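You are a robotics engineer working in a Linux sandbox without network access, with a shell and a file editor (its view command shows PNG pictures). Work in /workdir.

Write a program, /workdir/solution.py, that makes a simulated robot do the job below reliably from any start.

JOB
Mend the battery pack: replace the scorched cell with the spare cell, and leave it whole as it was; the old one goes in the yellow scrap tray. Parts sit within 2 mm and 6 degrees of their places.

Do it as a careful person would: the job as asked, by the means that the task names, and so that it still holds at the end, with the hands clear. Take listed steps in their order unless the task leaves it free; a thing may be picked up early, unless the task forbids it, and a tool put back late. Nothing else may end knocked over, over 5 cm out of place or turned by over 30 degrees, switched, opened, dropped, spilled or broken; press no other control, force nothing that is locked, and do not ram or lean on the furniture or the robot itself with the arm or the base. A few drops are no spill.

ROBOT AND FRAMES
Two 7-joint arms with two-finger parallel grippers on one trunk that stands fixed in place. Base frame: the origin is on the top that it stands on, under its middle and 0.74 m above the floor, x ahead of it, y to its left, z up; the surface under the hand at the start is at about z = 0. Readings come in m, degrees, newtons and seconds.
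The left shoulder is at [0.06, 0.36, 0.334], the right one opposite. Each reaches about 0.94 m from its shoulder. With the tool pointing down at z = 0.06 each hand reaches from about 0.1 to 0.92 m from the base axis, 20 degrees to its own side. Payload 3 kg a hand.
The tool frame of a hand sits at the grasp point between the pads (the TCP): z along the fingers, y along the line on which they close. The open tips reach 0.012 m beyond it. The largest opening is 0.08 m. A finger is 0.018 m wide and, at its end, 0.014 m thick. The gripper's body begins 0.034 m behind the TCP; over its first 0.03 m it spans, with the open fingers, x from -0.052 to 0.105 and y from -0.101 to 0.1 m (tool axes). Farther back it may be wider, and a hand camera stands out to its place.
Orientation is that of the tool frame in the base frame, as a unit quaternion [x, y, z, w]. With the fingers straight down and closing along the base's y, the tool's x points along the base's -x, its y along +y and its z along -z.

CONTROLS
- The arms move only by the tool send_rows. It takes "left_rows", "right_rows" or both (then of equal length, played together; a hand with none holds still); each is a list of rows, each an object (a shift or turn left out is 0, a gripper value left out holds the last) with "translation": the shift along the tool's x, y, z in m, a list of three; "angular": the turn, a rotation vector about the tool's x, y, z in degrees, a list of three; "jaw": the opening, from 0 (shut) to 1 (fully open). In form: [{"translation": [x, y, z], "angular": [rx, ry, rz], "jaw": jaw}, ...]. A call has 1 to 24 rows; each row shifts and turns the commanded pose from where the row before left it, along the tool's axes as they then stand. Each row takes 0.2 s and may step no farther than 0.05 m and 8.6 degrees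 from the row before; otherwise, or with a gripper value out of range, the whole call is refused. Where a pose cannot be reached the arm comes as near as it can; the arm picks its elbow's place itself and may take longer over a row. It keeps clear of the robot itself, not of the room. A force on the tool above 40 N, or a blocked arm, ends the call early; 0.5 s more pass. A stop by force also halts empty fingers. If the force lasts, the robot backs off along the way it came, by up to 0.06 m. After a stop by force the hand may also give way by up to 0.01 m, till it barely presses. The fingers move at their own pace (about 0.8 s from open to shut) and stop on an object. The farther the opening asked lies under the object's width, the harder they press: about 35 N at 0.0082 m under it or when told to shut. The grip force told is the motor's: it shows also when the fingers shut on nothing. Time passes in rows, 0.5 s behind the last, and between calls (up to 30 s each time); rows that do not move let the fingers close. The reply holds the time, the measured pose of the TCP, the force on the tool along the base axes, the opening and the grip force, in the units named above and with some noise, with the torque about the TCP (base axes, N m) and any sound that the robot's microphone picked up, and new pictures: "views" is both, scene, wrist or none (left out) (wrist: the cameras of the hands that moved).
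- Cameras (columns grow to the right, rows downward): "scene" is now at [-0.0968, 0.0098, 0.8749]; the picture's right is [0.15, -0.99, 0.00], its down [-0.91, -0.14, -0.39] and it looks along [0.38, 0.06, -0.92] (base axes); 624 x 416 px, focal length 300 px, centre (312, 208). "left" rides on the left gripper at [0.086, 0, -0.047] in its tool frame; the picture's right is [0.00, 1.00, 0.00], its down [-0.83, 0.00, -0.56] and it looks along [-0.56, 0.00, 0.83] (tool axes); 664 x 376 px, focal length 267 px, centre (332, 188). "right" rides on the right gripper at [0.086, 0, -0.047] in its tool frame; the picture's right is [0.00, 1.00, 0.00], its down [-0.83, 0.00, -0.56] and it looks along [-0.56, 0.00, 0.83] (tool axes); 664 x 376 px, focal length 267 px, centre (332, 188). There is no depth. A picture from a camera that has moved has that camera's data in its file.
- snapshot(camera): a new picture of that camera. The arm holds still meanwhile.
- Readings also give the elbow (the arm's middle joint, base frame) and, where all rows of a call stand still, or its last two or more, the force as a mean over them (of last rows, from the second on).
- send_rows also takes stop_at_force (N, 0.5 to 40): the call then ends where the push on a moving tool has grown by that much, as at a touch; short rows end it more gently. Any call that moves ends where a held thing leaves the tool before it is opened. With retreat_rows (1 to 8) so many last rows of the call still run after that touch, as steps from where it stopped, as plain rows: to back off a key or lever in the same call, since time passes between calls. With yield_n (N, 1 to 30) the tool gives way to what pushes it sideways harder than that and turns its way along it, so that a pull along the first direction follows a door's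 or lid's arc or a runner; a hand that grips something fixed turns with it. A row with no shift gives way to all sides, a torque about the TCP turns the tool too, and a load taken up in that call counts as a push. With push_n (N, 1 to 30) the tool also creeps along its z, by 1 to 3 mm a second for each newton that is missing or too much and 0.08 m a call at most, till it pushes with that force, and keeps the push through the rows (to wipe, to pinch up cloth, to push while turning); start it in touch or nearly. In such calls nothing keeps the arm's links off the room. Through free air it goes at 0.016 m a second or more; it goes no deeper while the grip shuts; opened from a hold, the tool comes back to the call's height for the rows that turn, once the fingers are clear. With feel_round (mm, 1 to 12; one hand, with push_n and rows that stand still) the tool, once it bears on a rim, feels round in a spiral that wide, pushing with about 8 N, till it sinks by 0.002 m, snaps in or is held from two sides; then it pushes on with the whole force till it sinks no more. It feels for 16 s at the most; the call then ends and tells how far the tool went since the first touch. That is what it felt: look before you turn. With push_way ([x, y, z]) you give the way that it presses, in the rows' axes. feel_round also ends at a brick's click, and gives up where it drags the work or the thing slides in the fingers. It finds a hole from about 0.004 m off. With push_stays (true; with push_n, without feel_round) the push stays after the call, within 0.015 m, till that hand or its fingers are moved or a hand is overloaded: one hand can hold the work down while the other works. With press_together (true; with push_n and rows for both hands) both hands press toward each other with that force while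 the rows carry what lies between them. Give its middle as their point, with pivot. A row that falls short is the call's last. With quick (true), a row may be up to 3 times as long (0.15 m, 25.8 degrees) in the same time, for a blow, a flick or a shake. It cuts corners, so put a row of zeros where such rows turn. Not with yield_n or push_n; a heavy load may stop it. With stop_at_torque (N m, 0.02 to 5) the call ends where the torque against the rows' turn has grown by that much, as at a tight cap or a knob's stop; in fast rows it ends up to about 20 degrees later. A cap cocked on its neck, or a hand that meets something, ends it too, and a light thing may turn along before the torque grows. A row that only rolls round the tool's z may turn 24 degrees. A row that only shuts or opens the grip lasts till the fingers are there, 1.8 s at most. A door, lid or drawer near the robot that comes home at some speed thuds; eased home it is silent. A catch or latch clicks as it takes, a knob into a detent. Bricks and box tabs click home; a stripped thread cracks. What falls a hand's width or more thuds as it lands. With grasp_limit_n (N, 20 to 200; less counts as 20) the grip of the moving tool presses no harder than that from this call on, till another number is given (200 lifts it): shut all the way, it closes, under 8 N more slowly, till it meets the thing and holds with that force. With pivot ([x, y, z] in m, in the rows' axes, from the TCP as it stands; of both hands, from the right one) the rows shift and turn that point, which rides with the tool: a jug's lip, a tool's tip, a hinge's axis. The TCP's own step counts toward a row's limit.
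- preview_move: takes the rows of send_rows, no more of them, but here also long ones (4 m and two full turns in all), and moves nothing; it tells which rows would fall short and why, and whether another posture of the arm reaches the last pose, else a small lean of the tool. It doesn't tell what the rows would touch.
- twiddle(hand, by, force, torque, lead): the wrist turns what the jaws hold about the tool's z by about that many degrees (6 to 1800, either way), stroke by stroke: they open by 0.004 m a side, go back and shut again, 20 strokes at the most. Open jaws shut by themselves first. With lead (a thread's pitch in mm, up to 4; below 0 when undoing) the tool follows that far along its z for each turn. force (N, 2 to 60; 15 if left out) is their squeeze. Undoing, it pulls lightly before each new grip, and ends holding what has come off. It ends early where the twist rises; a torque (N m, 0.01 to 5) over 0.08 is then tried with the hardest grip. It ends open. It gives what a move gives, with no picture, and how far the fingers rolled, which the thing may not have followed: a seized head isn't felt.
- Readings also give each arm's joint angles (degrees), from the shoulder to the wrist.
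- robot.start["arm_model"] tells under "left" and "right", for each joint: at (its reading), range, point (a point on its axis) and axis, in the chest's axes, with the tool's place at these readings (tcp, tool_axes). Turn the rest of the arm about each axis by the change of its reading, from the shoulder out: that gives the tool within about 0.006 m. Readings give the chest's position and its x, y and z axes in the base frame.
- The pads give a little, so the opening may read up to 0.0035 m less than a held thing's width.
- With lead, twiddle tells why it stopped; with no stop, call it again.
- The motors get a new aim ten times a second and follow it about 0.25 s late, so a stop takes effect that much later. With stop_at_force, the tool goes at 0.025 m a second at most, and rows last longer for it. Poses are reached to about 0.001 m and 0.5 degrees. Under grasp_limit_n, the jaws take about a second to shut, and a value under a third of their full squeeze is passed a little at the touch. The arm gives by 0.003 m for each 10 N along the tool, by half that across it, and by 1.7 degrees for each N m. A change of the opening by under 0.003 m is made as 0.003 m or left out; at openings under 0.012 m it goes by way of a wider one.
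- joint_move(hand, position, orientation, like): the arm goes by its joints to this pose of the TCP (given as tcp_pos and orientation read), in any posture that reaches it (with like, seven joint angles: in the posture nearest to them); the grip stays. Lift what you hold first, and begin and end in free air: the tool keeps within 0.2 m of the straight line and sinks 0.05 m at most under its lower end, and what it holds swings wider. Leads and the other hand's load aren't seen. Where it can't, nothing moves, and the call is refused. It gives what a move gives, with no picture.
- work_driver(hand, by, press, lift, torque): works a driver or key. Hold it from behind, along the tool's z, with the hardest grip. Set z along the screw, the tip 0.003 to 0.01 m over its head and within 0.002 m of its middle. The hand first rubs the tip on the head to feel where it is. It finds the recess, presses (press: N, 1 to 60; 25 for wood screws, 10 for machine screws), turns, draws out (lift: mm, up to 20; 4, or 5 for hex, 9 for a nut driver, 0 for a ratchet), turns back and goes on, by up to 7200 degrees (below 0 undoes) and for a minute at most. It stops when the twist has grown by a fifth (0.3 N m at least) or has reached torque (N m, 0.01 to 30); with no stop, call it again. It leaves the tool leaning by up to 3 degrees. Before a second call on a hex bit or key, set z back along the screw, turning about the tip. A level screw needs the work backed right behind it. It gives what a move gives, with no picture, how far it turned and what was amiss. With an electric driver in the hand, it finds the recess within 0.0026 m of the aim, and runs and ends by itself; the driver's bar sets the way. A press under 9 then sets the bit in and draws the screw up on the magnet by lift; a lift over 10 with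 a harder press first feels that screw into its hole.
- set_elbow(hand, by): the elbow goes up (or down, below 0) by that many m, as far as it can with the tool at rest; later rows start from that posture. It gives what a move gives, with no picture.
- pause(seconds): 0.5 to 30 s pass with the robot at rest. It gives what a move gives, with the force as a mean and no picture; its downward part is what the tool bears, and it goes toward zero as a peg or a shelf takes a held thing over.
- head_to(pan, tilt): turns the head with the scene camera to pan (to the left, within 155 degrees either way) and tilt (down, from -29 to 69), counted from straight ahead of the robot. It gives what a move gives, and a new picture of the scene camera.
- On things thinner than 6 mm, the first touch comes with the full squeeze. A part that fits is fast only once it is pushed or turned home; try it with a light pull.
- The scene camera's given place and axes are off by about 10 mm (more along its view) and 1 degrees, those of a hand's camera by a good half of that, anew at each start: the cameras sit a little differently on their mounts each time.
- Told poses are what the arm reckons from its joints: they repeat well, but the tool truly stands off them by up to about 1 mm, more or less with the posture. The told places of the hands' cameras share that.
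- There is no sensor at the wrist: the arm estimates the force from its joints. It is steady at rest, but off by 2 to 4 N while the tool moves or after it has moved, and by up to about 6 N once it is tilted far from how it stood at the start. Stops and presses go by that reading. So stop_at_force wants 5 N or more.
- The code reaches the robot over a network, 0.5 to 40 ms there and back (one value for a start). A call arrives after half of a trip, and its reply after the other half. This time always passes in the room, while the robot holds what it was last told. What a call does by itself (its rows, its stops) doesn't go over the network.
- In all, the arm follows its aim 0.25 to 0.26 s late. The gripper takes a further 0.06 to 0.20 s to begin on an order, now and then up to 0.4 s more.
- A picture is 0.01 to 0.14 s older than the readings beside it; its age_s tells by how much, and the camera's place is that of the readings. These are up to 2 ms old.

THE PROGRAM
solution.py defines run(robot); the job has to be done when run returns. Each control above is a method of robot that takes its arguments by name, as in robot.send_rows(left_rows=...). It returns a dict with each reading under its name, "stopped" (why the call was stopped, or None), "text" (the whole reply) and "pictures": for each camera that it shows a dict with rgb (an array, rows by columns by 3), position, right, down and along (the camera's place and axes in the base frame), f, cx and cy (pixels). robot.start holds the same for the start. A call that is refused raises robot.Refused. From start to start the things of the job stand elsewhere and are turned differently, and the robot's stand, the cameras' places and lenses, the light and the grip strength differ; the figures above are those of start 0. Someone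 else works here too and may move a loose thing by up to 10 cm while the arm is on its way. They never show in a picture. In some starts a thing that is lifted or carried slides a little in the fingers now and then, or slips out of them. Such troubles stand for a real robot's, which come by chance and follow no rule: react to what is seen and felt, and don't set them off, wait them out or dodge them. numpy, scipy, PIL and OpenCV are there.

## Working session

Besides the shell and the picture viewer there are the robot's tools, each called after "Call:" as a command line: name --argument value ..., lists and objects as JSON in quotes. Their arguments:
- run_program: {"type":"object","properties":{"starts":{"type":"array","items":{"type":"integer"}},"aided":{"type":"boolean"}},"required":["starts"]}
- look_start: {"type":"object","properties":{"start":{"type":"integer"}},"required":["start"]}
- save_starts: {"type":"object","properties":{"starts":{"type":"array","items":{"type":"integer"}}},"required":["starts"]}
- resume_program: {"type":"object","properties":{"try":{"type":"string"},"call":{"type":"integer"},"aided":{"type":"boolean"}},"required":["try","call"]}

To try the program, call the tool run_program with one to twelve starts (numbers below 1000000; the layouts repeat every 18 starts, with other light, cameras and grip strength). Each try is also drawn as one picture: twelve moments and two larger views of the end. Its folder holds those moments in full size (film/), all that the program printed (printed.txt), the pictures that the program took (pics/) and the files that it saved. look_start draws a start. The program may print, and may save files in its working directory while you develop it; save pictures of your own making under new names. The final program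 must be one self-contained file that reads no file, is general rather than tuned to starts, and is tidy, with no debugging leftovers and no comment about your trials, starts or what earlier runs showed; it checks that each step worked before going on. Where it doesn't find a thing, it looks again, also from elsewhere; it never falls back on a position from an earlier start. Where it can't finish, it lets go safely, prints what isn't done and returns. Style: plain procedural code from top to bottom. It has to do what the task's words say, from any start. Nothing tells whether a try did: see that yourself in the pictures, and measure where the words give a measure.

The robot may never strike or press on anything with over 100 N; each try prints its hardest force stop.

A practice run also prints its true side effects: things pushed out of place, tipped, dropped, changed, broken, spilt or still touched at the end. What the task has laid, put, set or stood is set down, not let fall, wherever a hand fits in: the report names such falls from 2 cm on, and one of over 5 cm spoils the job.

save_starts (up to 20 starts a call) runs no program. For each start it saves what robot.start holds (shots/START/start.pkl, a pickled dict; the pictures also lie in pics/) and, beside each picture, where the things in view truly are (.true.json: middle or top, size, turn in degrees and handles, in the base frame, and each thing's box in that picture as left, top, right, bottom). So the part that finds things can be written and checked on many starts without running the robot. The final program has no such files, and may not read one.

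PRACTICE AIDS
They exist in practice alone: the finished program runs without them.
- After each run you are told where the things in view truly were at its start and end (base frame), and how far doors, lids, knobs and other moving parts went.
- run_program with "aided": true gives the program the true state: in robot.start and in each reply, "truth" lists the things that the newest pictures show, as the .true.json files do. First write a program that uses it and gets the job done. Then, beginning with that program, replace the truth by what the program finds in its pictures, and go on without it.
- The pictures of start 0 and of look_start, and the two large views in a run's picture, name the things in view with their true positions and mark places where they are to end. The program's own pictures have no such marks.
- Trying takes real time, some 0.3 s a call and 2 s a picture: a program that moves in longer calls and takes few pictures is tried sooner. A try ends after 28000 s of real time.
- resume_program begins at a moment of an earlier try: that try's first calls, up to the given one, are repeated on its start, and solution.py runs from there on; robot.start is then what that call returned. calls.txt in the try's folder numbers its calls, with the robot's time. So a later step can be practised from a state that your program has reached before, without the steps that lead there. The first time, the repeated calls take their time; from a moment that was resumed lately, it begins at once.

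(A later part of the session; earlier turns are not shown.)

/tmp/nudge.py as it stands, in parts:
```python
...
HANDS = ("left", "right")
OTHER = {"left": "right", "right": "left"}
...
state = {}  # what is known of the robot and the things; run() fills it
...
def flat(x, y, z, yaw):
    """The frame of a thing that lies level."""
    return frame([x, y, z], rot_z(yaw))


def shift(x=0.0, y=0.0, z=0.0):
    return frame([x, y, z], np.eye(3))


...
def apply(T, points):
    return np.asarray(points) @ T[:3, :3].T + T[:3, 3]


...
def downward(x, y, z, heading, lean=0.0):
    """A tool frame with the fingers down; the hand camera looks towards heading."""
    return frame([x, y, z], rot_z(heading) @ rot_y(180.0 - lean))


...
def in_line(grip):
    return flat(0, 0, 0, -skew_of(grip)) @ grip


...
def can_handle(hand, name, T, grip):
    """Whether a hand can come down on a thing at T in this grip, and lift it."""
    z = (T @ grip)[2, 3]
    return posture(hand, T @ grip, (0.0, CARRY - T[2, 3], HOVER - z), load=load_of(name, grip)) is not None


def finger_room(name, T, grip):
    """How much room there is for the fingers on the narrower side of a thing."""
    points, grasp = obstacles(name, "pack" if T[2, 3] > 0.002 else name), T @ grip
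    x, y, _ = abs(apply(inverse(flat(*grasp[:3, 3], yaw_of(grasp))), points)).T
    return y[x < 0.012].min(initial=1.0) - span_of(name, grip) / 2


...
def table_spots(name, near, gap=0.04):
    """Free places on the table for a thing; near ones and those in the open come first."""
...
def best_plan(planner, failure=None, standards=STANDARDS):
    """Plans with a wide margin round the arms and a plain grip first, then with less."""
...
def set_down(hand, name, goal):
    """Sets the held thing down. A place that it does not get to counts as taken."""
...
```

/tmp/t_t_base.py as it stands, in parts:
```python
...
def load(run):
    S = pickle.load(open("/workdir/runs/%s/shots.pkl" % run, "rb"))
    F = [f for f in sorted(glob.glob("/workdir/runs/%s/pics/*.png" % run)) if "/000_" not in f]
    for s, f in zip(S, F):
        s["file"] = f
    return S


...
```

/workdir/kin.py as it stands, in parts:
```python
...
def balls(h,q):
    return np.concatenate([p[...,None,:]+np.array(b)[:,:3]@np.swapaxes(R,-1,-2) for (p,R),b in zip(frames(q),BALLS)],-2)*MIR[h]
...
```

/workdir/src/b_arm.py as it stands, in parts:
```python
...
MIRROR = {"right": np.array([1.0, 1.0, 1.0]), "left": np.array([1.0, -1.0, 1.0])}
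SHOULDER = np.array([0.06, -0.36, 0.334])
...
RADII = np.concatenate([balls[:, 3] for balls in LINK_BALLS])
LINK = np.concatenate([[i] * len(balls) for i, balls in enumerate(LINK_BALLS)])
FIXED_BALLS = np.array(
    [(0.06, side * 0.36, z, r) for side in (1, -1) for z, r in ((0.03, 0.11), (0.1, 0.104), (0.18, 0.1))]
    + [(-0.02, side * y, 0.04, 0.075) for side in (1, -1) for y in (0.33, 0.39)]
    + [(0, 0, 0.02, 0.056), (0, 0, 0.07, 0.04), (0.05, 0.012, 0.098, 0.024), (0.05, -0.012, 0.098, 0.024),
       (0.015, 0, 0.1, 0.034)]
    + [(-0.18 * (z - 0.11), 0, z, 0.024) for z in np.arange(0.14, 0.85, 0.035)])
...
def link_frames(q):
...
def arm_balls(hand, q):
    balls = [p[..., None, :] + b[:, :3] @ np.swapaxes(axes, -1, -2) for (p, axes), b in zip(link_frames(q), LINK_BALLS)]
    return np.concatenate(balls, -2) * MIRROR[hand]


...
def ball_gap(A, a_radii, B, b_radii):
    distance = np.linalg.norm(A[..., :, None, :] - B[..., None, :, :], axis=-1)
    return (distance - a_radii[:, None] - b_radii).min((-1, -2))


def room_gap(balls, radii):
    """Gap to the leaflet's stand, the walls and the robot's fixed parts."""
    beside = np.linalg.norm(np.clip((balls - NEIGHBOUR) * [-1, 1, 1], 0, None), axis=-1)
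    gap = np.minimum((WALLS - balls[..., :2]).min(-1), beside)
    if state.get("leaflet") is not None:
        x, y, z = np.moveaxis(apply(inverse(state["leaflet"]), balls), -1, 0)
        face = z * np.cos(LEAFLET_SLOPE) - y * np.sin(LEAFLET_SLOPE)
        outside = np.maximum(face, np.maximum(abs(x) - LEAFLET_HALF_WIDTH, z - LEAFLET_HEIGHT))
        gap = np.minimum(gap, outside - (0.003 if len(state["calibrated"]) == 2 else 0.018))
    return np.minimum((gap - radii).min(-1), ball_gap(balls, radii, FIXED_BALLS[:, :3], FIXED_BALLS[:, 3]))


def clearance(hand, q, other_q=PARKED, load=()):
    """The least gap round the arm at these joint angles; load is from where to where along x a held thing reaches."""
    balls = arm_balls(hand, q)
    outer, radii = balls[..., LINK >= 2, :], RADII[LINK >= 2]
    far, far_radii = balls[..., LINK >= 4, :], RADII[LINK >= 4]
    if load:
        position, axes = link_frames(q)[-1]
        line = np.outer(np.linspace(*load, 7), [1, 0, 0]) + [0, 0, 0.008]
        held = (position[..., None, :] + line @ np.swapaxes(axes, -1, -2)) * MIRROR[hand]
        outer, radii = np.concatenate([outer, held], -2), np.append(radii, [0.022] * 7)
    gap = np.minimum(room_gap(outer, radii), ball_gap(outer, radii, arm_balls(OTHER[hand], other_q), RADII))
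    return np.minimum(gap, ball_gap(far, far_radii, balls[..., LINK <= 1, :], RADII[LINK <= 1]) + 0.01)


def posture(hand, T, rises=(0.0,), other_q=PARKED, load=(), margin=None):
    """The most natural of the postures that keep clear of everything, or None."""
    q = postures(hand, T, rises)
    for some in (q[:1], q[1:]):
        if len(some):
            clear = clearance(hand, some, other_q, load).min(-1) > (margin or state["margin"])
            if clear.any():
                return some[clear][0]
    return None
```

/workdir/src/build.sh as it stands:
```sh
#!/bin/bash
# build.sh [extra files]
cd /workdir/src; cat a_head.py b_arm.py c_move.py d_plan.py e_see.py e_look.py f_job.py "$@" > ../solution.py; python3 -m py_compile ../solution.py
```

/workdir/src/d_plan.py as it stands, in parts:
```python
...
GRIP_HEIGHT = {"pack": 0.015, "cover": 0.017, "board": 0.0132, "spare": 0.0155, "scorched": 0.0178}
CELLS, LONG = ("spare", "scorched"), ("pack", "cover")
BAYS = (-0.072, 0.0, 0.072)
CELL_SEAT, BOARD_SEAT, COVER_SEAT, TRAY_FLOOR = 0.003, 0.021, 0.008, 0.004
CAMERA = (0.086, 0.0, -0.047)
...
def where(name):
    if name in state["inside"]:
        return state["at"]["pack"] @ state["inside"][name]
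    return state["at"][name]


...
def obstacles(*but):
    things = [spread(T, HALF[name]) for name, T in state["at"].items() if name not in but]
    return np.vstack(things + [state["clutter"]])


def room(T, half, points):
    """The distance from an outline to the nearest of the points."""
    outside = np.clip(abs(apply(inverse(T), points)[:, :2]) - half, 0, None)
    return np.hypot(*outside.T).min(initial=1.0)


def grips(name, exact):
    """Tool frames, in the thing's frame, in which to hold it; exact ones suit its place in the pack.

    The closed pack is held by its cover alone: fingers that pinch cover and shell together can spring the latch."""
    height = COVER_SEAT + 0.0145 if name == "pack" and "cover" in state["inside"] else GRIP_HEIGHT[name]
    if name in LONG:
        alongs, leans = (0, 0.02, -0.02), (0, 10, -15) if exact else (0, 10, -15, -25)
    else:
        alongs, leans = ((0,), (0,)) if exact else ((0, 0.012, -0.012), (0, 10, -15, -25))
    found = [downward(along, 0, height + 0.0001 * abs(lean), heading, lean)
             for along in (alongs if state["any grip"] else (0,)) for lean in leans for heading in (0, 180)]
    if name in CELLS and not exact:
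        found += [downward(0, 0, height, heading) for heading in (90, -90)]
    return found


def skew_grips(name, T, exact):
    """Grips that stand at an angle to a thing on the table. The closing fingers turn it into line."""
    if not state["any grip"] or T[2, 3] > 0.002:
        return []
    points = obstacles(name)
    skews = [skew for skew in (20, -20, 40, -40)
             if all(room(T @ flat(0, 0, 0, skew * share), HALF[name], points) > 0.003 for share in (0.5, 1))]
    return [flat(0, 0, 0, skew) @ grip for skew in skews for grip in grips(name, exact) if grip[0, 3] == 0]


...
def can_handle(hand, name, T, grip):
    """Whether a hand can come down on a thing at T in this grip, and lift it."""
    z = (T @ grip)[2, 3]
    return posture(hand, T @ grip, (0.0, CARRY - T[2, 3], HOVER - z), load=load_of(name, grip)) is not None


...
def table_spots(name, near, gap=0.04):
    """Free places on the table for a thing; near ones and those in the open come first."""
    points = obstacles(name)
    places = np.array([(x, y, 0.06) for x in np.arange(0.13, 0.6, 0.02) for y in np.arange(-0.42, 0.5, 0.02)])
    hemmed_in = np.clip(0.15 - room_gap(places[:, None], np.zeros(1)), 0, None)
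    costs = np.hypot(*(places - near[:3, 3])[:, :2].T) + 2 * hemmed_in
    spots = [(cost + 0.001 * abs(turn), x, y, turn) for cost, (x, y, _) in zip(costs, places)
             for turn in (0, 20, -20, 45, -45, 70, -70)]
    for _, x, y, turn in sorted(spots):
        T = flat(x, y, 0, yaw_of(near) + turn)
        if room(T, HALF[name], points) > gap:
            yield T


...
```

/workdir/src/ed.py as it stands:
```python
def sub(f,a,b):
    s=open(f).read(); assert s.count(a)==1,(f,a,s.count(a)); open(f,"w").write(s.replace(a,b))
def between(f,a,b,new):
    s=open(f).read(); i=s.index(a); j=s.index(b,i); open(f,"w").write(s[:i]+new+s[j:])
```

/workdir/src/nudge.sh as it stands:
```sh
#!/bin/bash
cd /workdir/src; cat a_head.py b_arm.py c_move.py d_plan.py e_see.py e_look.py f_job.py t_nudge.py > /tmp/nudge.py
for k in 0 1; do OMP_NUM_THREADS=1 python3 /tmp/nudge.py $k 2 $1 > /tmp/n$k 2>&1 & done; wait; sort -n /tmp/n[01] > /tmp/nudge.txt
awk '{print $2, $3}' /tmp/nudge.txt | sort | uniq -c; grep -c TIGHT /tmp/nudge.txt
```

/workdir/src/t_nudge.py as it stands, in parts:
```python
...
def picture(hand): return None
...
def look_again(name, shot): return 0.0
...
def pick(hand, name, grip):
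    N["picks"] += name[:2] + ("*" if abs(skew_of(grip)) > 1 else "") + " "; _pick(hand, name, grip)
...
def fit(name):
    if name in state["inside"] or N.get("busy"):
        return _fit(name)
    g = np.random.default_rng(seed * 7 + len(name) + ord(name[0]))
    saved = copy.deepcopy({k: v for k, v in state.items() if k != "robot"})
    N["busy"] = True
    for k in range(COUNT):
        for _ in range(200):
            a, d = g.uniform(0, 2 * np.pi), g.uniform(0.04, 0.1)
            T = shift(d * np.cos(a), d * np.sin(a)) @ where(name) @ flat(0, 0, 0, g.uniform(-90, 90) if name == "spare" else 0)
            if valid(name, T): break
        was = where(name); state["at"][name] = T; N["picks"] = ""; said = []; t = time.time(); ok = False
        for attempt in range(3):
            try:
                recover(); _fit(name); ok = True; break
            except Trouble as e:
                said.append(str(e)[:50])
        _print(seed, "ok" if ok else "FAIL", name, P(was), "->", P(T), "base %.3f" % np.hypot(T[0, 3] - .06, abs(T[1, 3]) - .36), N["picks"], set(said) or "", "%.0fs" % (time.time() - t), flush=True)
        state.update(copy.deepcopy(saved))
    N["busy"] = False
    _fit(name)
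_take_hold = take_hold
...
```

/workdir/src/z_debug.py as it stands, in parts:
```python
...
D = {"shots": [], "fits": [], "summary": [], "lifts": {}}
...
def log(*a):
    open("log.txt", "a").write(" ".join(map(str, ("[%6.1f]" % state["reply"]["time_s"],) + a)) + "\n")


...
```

```bash
cd /workdir/src; mkdir -p old/v6; cp [a-f]_*.py old/v6/; python3 - <<'EOF'
from ed import *
sub("b_arm.py", '''((0.03, 0.11), (0.1, 0.104), (0.18, 0.1))]''', '''((0.03, 0.08), (0.1, 0.074), (0.18, 0.07))]''')
sub("b_arm.py", '''WALLS = ''', '''KEEP_OFF = np.where(FIXED_BALLS[:, 0] == SHOULDER[0], 0.03, 0.0)  # the robot holds its arms this far off their bases
WALLS = ''')
sub("b_arm.py", "def room_gap(balls, radii):", "def room_gap(balls, radii, keep_off=KEEP_OFF):")
sub("b_arm.py", "FIXED_BALLS[:, :3], FIXED_BALLS[:, 3]))", "FIXED_BALLS[:, :3], FIXED_BALLS[:, 3] + keep_off))")
between("b_arm.py", "    balls = arm_balls(hand, q)\n    outer", "def posture(", '''    balls, other = arm_balls(hand, q), arm_balls(OTHER[hand], other_q)
    outer, radii = balls[..., LINK >= 2, :], RADII[LINK >= 2]
    gaps = [room_gap(outer, radii), ball_gap(outer, radii, other, RADII),
            ball_gap(balls[..., LINK >= 4, :], RADII[LINK >= 4], balls[..., LINK <= 1, :], RADII[LINK <= 1]) + 0.01]
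    if load:
        position, axes = link_frames(q)[-1]
        line = np.outer(np.linspace(load[0] + 0.012, load[1] - 0.012, 7), [1, 0, 0]) + [0, 0, 0.008]
        held, radii = (position[..., None, :] + line @ np.swapaxes(axes, -1, -2)) * MIRROR[hand], np.full(7, 0.022)
        gaps += [room_gap(held, radii, 0.0), ball_gap(held, radii, other, RADII)]
    return np.min(gaps, axis=0)


''')
between("d_plan.py", "def grips(", "def skew_grips(", '''def grips(name, exact):
    """Tool frames, in the thing's frame, in which to hold it; exact ones suit its place in the pack.

    The closed pack is held by its cover alone: fingers that pinch cover and shell together can spring the latch."""
    height = COVER_SEAT + 0.0145 if name == "pack" and "cover" in state["inside"] else GRIP_HEIGHT[name]
    if exact or name == "pack":
        alongs, leans = ((0, 0.02, -0.02), (0, 10, -15)) if name in LONG else ((0,), (0,))
    else:
        alongs, leans = (0,) + tuple(side * way for way in OFF_MIDDLE[name] for side in (1, -1)), (0, 10, -15, -25, 20)
    if not state["any grip"]:
        alongs, leans = alongs[:1], leans[:4]
    ways = [(along, lean, heading) for along in alongs for lean in leans for heading in (0, 180)]
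    if name in CELLS and not exact:
        ways += [(0, lean, heading) for lean in leans for heading in (90, -90)]
    return [downward(along, 0, height + 0.0001 * abs(lean), heading, lean) for along, lean, heading in ways]


''')
sub("d_plan.py", "CELLS, LONG =", '''OFF_MIDDLE = {"cover": (0.02, 0.05, 0.09), "board": (0.012,), "spare": (0.012, 0.024), "scorched": (0.012, 0.024)}
CELLS, LONG =''')
sub("d_plan.py", '''    z = (T @ grip)[2, 3]
    return posture(''', '''    z, camera = (T @ grip)[2, 3], apply(T @ grip, CAMERA)
    if camera[2] < 0.04 and room(shift(*camera), (0, 0), obstacles(name)) < 0.04:
        return False
    return posture(''')
sub("d_plan.py", "np.clip(0.15 - room_gap(", "np.clip(0.18 - room_gap(")
sub("d_plan.py", "+ 2 * hemmed_in", "+ 5 * hemmed_in")
sub("t_nudge.py", '''    if name in state["inside"] or N.get("busy"):''', '''    if name in state["inside"] or N.get(name):''')
sub("t_nudge.py", '''    N["busy"] = True\n''', '''    N[name] = True\n''')
sub("t_nudge.py", '''    N["busy"] = False\n''', '')
sub("t_nudge.py", "for attempt in range(3):", "for attempt in range(2):")
EOF
./build.sh; python3 lint.py; time ./nudge.sh 8; grep -v " ok " /tmp/nudge.txt | cut -c1-150 | head -40
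```

```text
indent 685 16 12
1728 lines
      2 FAIL cover
      7 FAIL spare
    144 ok board
    142 ok cover
    137 ok spare
5
0 FAIL spare (0.214 -0.267 174) -> (0.154 -0.284 -100) base 0.121  {'no hand can take the spare to a free place'} 6s
0 FAIL spare (0.214 -0.267 174) -> (0.176 -0.331 -132) base 0.120  {'no hand can take the spare to a free place'} 5s
4 FAIL spare (0.165 -0.091 15) -> (0.080 -0.058 86) base 0.302  {'no hand can take the spare to a free place'} 6s
6 FAIL spare (0.218 -0.346 -172) -> (0.174 -0.309 106) base 0.125  {'no hand can take the spare to a free place'} 4s
6 FAIL spare (0.218 -0.346 -172) -> (0.174 -0.374 -119) base 0.115  {'no hand can take the spare to a free place'} 3s
8 FAIL cover (0.370 0.040 -93) -> (0.423 -0.036 -93) base 0.486  {'no hand can take the cover to a free place'} 7s
8 FAIL cover (0.370 0.040 -93) -> (0.455 0.056 -93) base 0.499 slide-pa slide-pa  {'no hand can take the cover to a free place'} 4s
8 FAIL spare (0.142 0.034 176) -> (0.099 0.025 -164) base 0.337  {'no hand can take the spare to a free place'} 3s
17 FAIL spare (0.198 -0.192 -163) -> (0.130 -0.252 118) base 0.129  {'no hand can take the spare to a free place'} 6s
real	6m18.936s
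user	12m4.780s
sys	0m10.500s
```

```bash
cd /workdir/src; cat > x_grips.py <<'EOF'


def try_grips():
    G = lambda name, along, lean, heading, skew=0: (name, flat(0, 0, 0, skew) @ downward(along, 0, GRIP_HEIGHT[name] + 0.0001 * abs(lean), heading, lean))
    for case in D.setdefault("cases", [("spare", 0, 20, 0), ("spare", 0, 20, 90), ("spare", 0.024, 20, 0), ("spare", -0.024, 0, 0), ("spare", 0, -25, 90), ("spare", 0, 20, 0, 40),
                 ("spare", 0, 10, 90), ("cover", 0.09, 0, 0), ("cover", -0.09, 10, 0), ("cover", 0.05, 20, 0), ("cover", -0.05, 20, 0), ("cover", 0.09, -25, 0), ("board", 0, 20, 0), ("board", 0.012, 20, 0)])[:]:
        D["cases"].remove(case)
        name, grip = G(*case)
        def planner():
            options = [(h, g) for g in (grip, flat(0, 0, 0, 180) @ grip) for h in HANDS if can_handle(h, name, where(name), g) and finger_room(name, where(name), g) > 0.02]
            for T in table_spots(name, where(name)) if options else ():
                for h, g in options:
                    if can_handle(h, name, T, in_line(g)):
                        return h, g, T
        plan = best_plan(planner)
        if plan is None:
            D["summary"].append("no %s" % (case,)); continue
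        hand, grip, goal = plan
        log("CASE", case)
        pick(hand, name, grip)
        set_down(hand, name, goal)
        moved = look_again(name, picture(hand))
        D["summary"].append("%s %s" % (" ".join(map(str, case)), moved and "%.1f" % (moved * 1000)))
STEPS = STEPS[:3] + (("try", try_grips),) + STEPS[3:]
EOF
./build.sh z_debug.py x_grips.py
```

```text
(no output)
```

Call:
run_program --starts '[114,108]' --aided true

```text
start 114: the program ran to its end; ended at 578 s after 410 calls; force stops 0; side effects: none; picture: runs/045_start114/film.png
truly, at the start (base frame, m): battery pack shell middle [0.284, -0.033, 0.016], turned -123.0 degrees; spare cell middle [0.218, -0.346, 0.009], turned -172.0 degrees; pack cover middle [0.284, -0.033, 0.02], turned -123.0 degrees; scrap top [0.349, 0.178, 0.004], turned -90.0 degrees; leaflet middle [0.583, -0.074, 0.133], turned -87.0 degrees; spare cell rest middle [0.191, -0.236, 0.003], turned -72.0 degrees; yellow scrap tray middle [0.349, 0.178, 0.013], turned -90.0 degrees
truly, at the end (base frame, m): battery pack shell middle [0.285, -0.038, 0.016], turned -122.0 degrees; pack cover middle [0.285, -0.038, 0.02], turned -122.0 degrees; scorched cell middle [0.349, 0.182, 0.013], turned -90.0 degrees; scrap top [0.349, 0.178, 0.004], turned -90.0 degrees
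spare 0 20 0 2.9 | spare 0 20 90 1.3 | spare 0.024 20 0 1.0 | spare -0.024 0 0 0.5 | spare 0 -25 90 0.1 | spare 0 20 0 40 0.8 | spare 0 10 90 0.4 | cover 0.09 0 0 0.5 | 327 cover unseen | 329 cover unseen | cover -0.09 10 0 1.3 | 349 cover unseen | 350 cover unseen | cover 0.05 20 0 1.2 | cover -0.05 20 0 0.7 | cover 0.09 -25 0 0.4 | board 0 20 0 1.6 | board 0.012 20 0 0.7 | 469 scorched slid | 575 The pack is mended.

start 108: the program ran to its end; ended at 584 s after 405 calls; force stops 0; side effects: none; picture: runs/045_start108/film.png
truly, at the start (base frame, m): battery pack shell middle [0.283, 0.005, 0.016], turned -53.0 degrees; spare cell middle [0.214, -0.267, 0.009], turned 174.0 degrees; pack cover middle [0.283, 0.005, 0.02], turned -53.0 degrees; scrap top [0.285, 0.25, 0.004], turned -52.0 degrees; leaflet middle [0.532, 0.058, 0.133], turned -91.0 degrees; yellow scrap tray middle [0.285, 0.25, 0.013], turned -52.0 degrees; spare cell rest middle [0.278, -0.165, 0.003], turned -90.0 degrees
truly, at the end (base frame, m): battery pack shell middle [0.285, 0.003, 0.016], turned -53.0 degrees; pack cover middle [0.285, 0.003, 0.02], turned -53.0 degrees; scorched cell middle [0.284, 0.25, 0.013], turned -52.0 degrees; scrap top [0.285, 0.25, 0.004], turned -52.0 degrees
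spare 0 20 0 3.0 | spare 0 20 90 1.0 | spare 0.024 20 0 0.9 | spare -0.024 0 0 0.7 | spare 0 -25 90 0.5 | spare 0 20 0 40 0.3 | 281 slip | cover 0.09 0 0 0.9 | no ('cover', -0.09, 10, 0) | 333 cover unseen | 335 cover unseen | cover 0.05 20 0 0.8 | cover -0.05 20 0 0.2 | cover 0.09 -25 0 0.4 | board 0 20 0 1.2 | board 0.012 20 0 0.7 | 581 The pack is mended.
```

```bash
cd /workdir/src; ./build.sh; python3 lint.py; wc -l ../solution.py; grep -n "debug\|truth\|open(" ../solution.py | head
```

```text
indent 685 16 12
1728 lines
1727 ../solution.py
```

Call:
run_program --starts '[1012,1013,1014,1015,1016,1017,1018,1019,1020,1021,1022,1023]' --aided false

```text
start 1012: the program ran to its end; ended at 291 s after 176 calls; force stops 0; side effects: none; picture: runs/046_start1012/film.png
truly, at the start (base frame, m): battery pack shell middle [0.278, 0.081, 0.016], turned -96.0 degrees; spare cell middle [0.165, -0.091, 0.009], turned 15.0 degrees; pack cover middle [0.278, 0.081, 0.02], turned -96.0 degrees; scrap top [0.209, 0.307, 0.004], turned -97.0 degrees; leaflet middle [0.514, 0.077, 0.133], turned -93.0 degrees; yellow scrap tray middle [0.209, 0.307, 0.013], turned -97.0 degrees
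truly, at the end (base frame, m): battery pack shell middle [0.279, 0.078, 0.016], turned -96.0 degrees; pack cover middle [0.279, 0.078, 0.02], turned -96.0 degrees; scorched cell middle [0.207, 0.278, 0.013], turned -7.0 degrees; scrap top [0.209, 0.307, 0.004], turned -97.0 degrees
The pack is mended.

start 1013: the program ran to its end; ended at 316 s after 202 calls; force stops 0; side effects: none; picture: runs/046_start1013/film.png
truly, at the start (base frame, m): battery pack shell middle [0.197, 0.001, 0.016], turned -111.0 degrees; spare cell middle [0.162, -0.201, 0.009], turned -158.0 degrees; pack cover middle [0.197, 0.001, 0.02], turned -111.0 degrees; scrap top [0.314, 0.262, 0.004], turned -92.0 degrees; leaflet middle [0.587, -0.042, 0.133], turned -78.0 degrees; yellow scrap tray middle [0.314, 0.262, 0.013], turned -92.0 degrees
truly, at the end (base frame, m): battery pack shell middle [0.198, 0.0, 0.016], turned -111.0 degrees; lithium cell middle [0.224, 0.067, 0.012], turned -111.0 degrees; spare cell middle [0.197, 0.0, 0.012], turned -111.0 degrees; lithium cell middle [0.172, -0.067, 0.012], turned -111.0 degrees; protection board middle [0.197, 0.0, 0.025], turned -112.0 degrees; pack cover middle [0.198, 0.0, 0.02], turned -111.0 degrees; scorched cell middle [0.314, 0.267, 0.013], turned -92.0 degrees; scrap top [0.314, 0.262, 0.004], turned -92.0 degrees
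The pack is mended.

start 1014: the program ran to its end; ended at 282 s after 187 calls; force stops 0; side effects: none; picture: runs/046_start1014/film.png
truly, at the start (base frame, m): battery pack shell middle [0.284, -0.033, 0.016], turned -123.0 degrees; spare cell middle [0.218, -0.346, 0.009], turned -172.0 degrees; pack cover middle [0.284, -0.033, 0.02], turned -123.0 degrees; scrap top [0.349, 0.178, 0.004], turned -90.0 degrees; leaflet middle [0.583, -0.074, 0.133], turned -87.0 degrees; yellow scrap tray middle [0.349, 0.178, 0.013], turned -90.0 degrees
truly, at the end (base frame, m): battery pack shell middle [0.282, -0.035, 0.016], turned -122.0 degrees; lithium cell middle [0.32, 0.026, 0.012], turned -122.0 degrees; spare cell middle [0.282, -0.035, 0.012], turned -122.0 degrees; lithium cell middle [0.244, -0.096, 0.012], turned -122.0 degrees; protection board middle [0.282, -0.036, 0.025], turned -122.0 degrees; pack cover middle [0.282, -0.035, 0.02], turned -122.0 degrees; scorched cell middle [0.348, 0.18, 0.013], turned -90.0 degrees; scrap top [0.349, 0.178, 0.004], turned -90.0 degrees
The pack is mended.

start 1015: the program ran to its end; ended at 269 s after 168 calls; force stops 0; side effects: none; picture: runs/046_start1015/film.png
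truly, at the start (base frame, m): battery pack shell middle [0.356, 0.074, 0.016], turned -100.0 degrees; spare cell middle [0.358, -0.133, 0.009], turned -23.0 degrees; pack cover middle [0.356, 0.074, 0.02], turned -100.0 degrees; scrap top [0.234, 0.138, 0.004], turned -119.0 degrees; leaflet middle [0.573, -0.062, 0.133], turned -100.0 degrees
truly, at the end (base frame, m): battery pack shell middle [0.356, 0.07, 0.016], turned -99.0 degrees; pack cover middle [0.356, 0.07, 0.02], turned -99.0 degrees; scorched cell middle [0.231, 0.144, 0.013], turned -118.0 degrees; scrap top [0.234, 0.138, 0.004], turned -119.0 degrees
The pack is mended.

start 1016: the program ran to its end; ended at 283 s after 183 calls; force stops 0; side effects: none; picture: runs/046_start1016/film.png
truly, at the start (base frame, m): battery pack shell middle [0.292, 0.027, 0.016], turned -93.0 degrees; spare cell middle [0.142, 0.034, 0.009], turned 176.0 degrees; pack cover middle [0.292, 0.027, 0.02], turned -93.0 degrees; scrap top [0.386, 0.305, 0.004], turned -52.0 degrees; leaflet middle [0.582, -0.013, 0.133], turned -92.0 degrees; yellow scrap tray middle [0.386, 0.305, 0.013], turned -52.0 degrees; spare cell rest middle [0.278, -0.165, 0.003], turned -90.0 degrees
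truly, at the end (base frame, m): battery pack shell middle [0.292, 0.023, 0.016], turned -93.0 degrees; pack cover middle [0.292, 0.023, 0.02], turned -93.0 degrees; scorched cell middle [0.384, 0.308, 0.013], turned -52.0 degrees; scrap top [0.386, 0.305, 0.004], turned -52.0 degrees
While about to snap the cover on: the cover could not be lifted (stopped in row 8 (right hand): the held thing left the tool; the commanded pose is now the measured one).
The pack is mended.

start 1017: the program ran to its end; ended at 352 s after 216 calls; force stops 1, the hardest at 40 N; side effects: none; picture: runs/046_start1017/film.png
truly, at the start (base frame, m): battery pack shell middle [0.343, 0.071, 0.016], turned -102.0 degrees; spare cell middle [0.195, -0.075, 0.009], turned 122.0 degrees; pack cover middle [0.343, 0.071, 0.02], turned -102.0 degrees; scrap top [0.287, 0.31, 0.004], turned -87.0 degrees; leaflet middle [0.522, 0.1, 0.133], turned -94.0 degrees; yellow scrap tray middle [0.287, 0.31, 0.013], turned -87.0 degrees
truly, at the end (base frame, m): battery pack shell middle [0.318, 0.077, 0.016], turned -102.0 degrees; lithium cell middle [0.333, 0.148, 0.012], turned -101.0 degrees; spare cell middle [0.318, 0.078, 0.012], turned -102.0 degrees; lithium cell middle [0.304, 0.007, 0.012], turned -102.0 degrees; protection board middle [0.319, 0.077, 0.025], turned -101.0 degrees; pack cover middle [0.318, 0.077, 0.02], turned -102.0 degrees; scorched cell middle [0.283, 0.292, 0.013], turned -88.0 degrees; scrap top [0.287, 0.31, 0.004], turned -87.0 degrees
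The pack is mended.

start 1018: the program ran to its end; ended at 345 s after 205 calls; force stops 0; side effects: none; picture: runs/046_start1018/film.png
truly, at the start (base frame, m): battery pack shell middle [0.144, 0.029, 0.016], turned -108.0 degrees; spare cell middle [0.301, 0.091, 0.009], turned -134.0 degrees; pack cover middle [0.144, 0.029, 0.02], turned -108.0 degrees; scrap top [0.311, -0.064, 0.004], turned -77.0 degrees; leaflet middle [0.518, 0.101, 0.133], turned -90.0 degrees; yellow scrap tray middle [0.311, -0.064, 0.013], turned -77.0 degrees; spare cell rest middle [0.278, -0.215, 0.003], turned -90.0 degrees
truly, at the end (base frame, m): battery pack shell middle [0.151, 0.054, 0.016], turned -108.0 degrees; lithium cell middle [0.174, 0.123, 0.012], turned -108.0 degrees; spare cell middle [0.151, 0.054, 0.012], turned -108.0 degrees; lithium cell middle [0.128, -0.015, 0.012], turned -108.0 degrees; protection board middle [0.15, 0.054, 0.025], turned -108.0 degrees; pack cover middle [0.151, 0.054, 0.02], turned -108.0 degrees; scorched cell middle [0.31, -0.06, 0.013], turned -79.0 degrees; scrap top [0.311, -0.064, 0.004], turned -77.0 degrees
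The pack is mended.

start 1019: the program ran to its end; ended at 354 s after 214 calls; force stops 0; side effects: none; picture: runs/046_start1019/film.png
truly, at the start (base frame, m): battery pack shell middle [0.171, 0.087, 0.016], turned -115.0 degrees; spare cell middle [0.291, -0.034, 0.009], turned 119.0 degrees; pack cover middle [0.171, 0.087, 0.02], turned -115.0 degrees; scrap top [0.316, 0.196, 0.004], turned -95.0 degrees; leaflet middle [0.602, 0.145, 0.133], turned -85.0 degrees; spare cell rest middle [0.278, -0.115, 0.003], turned -90.0 degrees; yellow scrap tray middle [0.316, 0.196, 0.013], turned -95.0 degrees
truly, at the end (base frame, m): battery pack shell middle [0.17, 0.086, 0.016], turned -115.0 degrees; pack cover middle [0.17, 0.086, 0.02], turned -115.0 degrees; scorched cell middle [0.317, 0.197, 0.013], turned -96.0 degrees; scrap top [0.316, 0.196, 0.004], turned -95.0 degrees
The pack is mended.

start 1020: the program ran to its end; ended at 343 s after 214 calls; force stops 0; side effects: none; picture: runs/046_start1020/film.png
truly, at the start (base frame, m): battery pack shell middle [0.277, 0.078, 0.016], turned -113.0 degrees; spare cell middle [0.207, -0.212, 0.009], turned -153.0 degrees; pack cover middle [0.277, 0.078, 0.02], turned -113.0 degrees; scrap top [0.312, 0.337, 0.004], turned -73.0 degrees; leaflet middle [0.515, 0.217, 0.133], turned -94.0 degrees; yellow scrap tray middle [0.312, 0.337, 0.013], turned -73.0 degrees; spare cell rest middle [0.278, -0.115, 0.003], turned -90.0 degrees
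truly, at the end (base frame, m): battery pack shell middle [0.274, 0.076, 0.016], turned -113.0 degrees; pack cover middle [0.274, 0.076, 0.02], turned -113.0 degrees; scorched cell middle [0.31, 0.34, 0.013], turned 107.0 degrees; scrap top [0.312, 0.337, 0.004], turned -73.0 degrees; leaflet middle [0.515, 0.217, 0.133], turned -94.0 degrees
While about to put the spare cell in: the spare is not where it was.
While about to put the spare cell in: the left arm did not get through (stopped (left hand): the held thing left the tool; the commanded pose is now the measured one).
The pack is mended.

start 1021: the program ran to its end; ended at 350 s after 211 calls; force stops 0; side effects: none; picture: runs/046_start1021/film.png
truly, at the start (base frame, m): battery pack shell middle [0.201, 0.1, 0.016], turned -102.0 degrees; spare cell middle [0.181, -0.101, 0.009], turned 155.0 degrees; pack cover middle [0.201, 0.1, 0.02], turned -102.0 degrees; scrap top [0.382, 0.089, 0.004], turned 146.0 degrees; leaflet middle [0.616, 0.066, 0.133], turned -92.0 degrees; yellow scrap tray middle [0.382, 0.089, 0.013], turned 146.0 degrees; spare cell rest middle [0.278, -0.115, 0.003], turned -90.0 degrees
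truly, at the end (base frame, m): battery pack shell middle [0.23, 0.098, 0.016], turned -102.0 degrees; lithium cell middle [0.246, 0.168, 0.012], turned -102.0 degrees; spare cell middle [0.23, 0.099, 0.012], turned -102.0 degrees; lithium cell middle [0.216, 0.028, 0.012], turned -102.0 degrees; pack cover middle [0.23, 0.098, 0.02], turned -102.0 degrees; scorched cell middle [0.38, 0.091, 0.013], turned -34.0 degrees; scrap top [0.382, 0.089, 0.004], turned 146.0 degrees
While about to put the board back: the board has moved.
The pack is mended.

start 1022: the program ran to its end; ended at 320 s after 212 calls; force stops 0; side effects: none; picture: runs/046_start1022/film.png
truly, at the start (base frame, m): battery pack shell middle [0.177, 0.094, 0.016], turned -94.0 degrees; spare cell middle [0.312, 0.16, 0.009], turned 164.0 degrees; pack cover middle [0.177, 0.094, 0.02], turned -94.0 degrees; scrap top [0.231, 0.347, 0.004], turned -85.0 degrees; leaflet middle [0.522, 0.143, 0.133], turned -74.0 degrees; spare cell rest middle [0.228, -0.115, 0.003], turned -90.0 degrees; yellow scrap tray middle [0.231, 0.347, 0.013], turned -85.0 degrees
truly, at the end (base frame, m): battery pack shell middle [0.178, 0.095, 0.016], turned -94.0 degrees; pack cover middle [0.178, 0.095, 0.02], turned -94.0 degrees; scorched cell middle [0.235, 0.324, 0.013], turned 7.0 degrees; scrap top [0.231, 0.347, 0.004], turned -85.0 degrees
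The pack is mended.

start 1023: the program ran to its end; ended at 320 s after 200 calls; force stops 0; side effects: none; picture: runs/046_start1023/film.png
truly, at the start (base frame, m): battery pack shell middle [0.339, -0.033, 0.016], turned -101.0 degrees; spare cell middle [0.228, -0.008, 0.009], turned 113.0 degrees; pack cover middle [0.339, -0.033, 0.02], turned -101.0 degrees; scrap top [0.193, 0.176, 0.004], turned -85.0 degrees; leaflet middle [0.514, -0.013, 0.133], turned -90.0 degrees; yellow scrap tray middle [0.193, 0.176, 0.013], turned -85.0 degrees
truly, at the end (base frame, m): battery pack shell middle [0.312, -0.037, 0.016], turned -81.0 degrees; lithium cell middle [0.302, 0.034, 0.012], turned -81.0 degrees; spare cell middle [0.313, -0.036, 0.012], turned -81.0 degrees; lithium cell middle [0.324, -0.108, 0.012], turned -81.0 degrees; protection board middle [0.312, -0.037, 0.025], turned -82.0 degrees; pack cover middle [0.312, -0.037, 0.02], turned -81.0 degrees; scorched cell middle [0.199, 0.174, 0.013], turned -85.0 degrees; scrap top [0.193, 0.176, 0.004], turned -85.0 degrees
The pack is mended.
```

```bash
cd /workdir/runs; ls 046_start1017; grep -n -i "stop\b\|stopped" 046_start1017/calls.txt | head -20; echo; head -30 046_start1017/calls.txt | cut -c1-220
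```

```text
calls.txt
film
film.png
pics
printed.txt
solution.py

1 1.4 s joint_move
2 3.1 s joint_move
3 3.9 s send_rows
4 6.2 s joint_move
5 6.2 s snapshot
6 8.1 s send_rows
7 14.9 s joint_move
8 14.9 s snapshot
9 18.4 s joint_move
10 18.4 s snapshot
11 21.8 s joint_move
12 21.9 s snapshot
13 25.4 s joint_move
14 25.4 s snapshot
15 27.9 s joint_move
16 27.9 s snapshot
17 29.5 s send_rows
18 32.3 s joint_move
19 34.8 s joint_move
20 37.3 s joint_move
21 40.1 s joint_move
22 40.1 s snapshot
23 43.5 s joint_move
24 43.5 s snapshot
25 46.1 s joint_move
26 46.1 s snapshot
27 48.5 s joint_move
28 48.6 s snapshot
29 51.7 s joint_move
30 51.7 s snapshot
```

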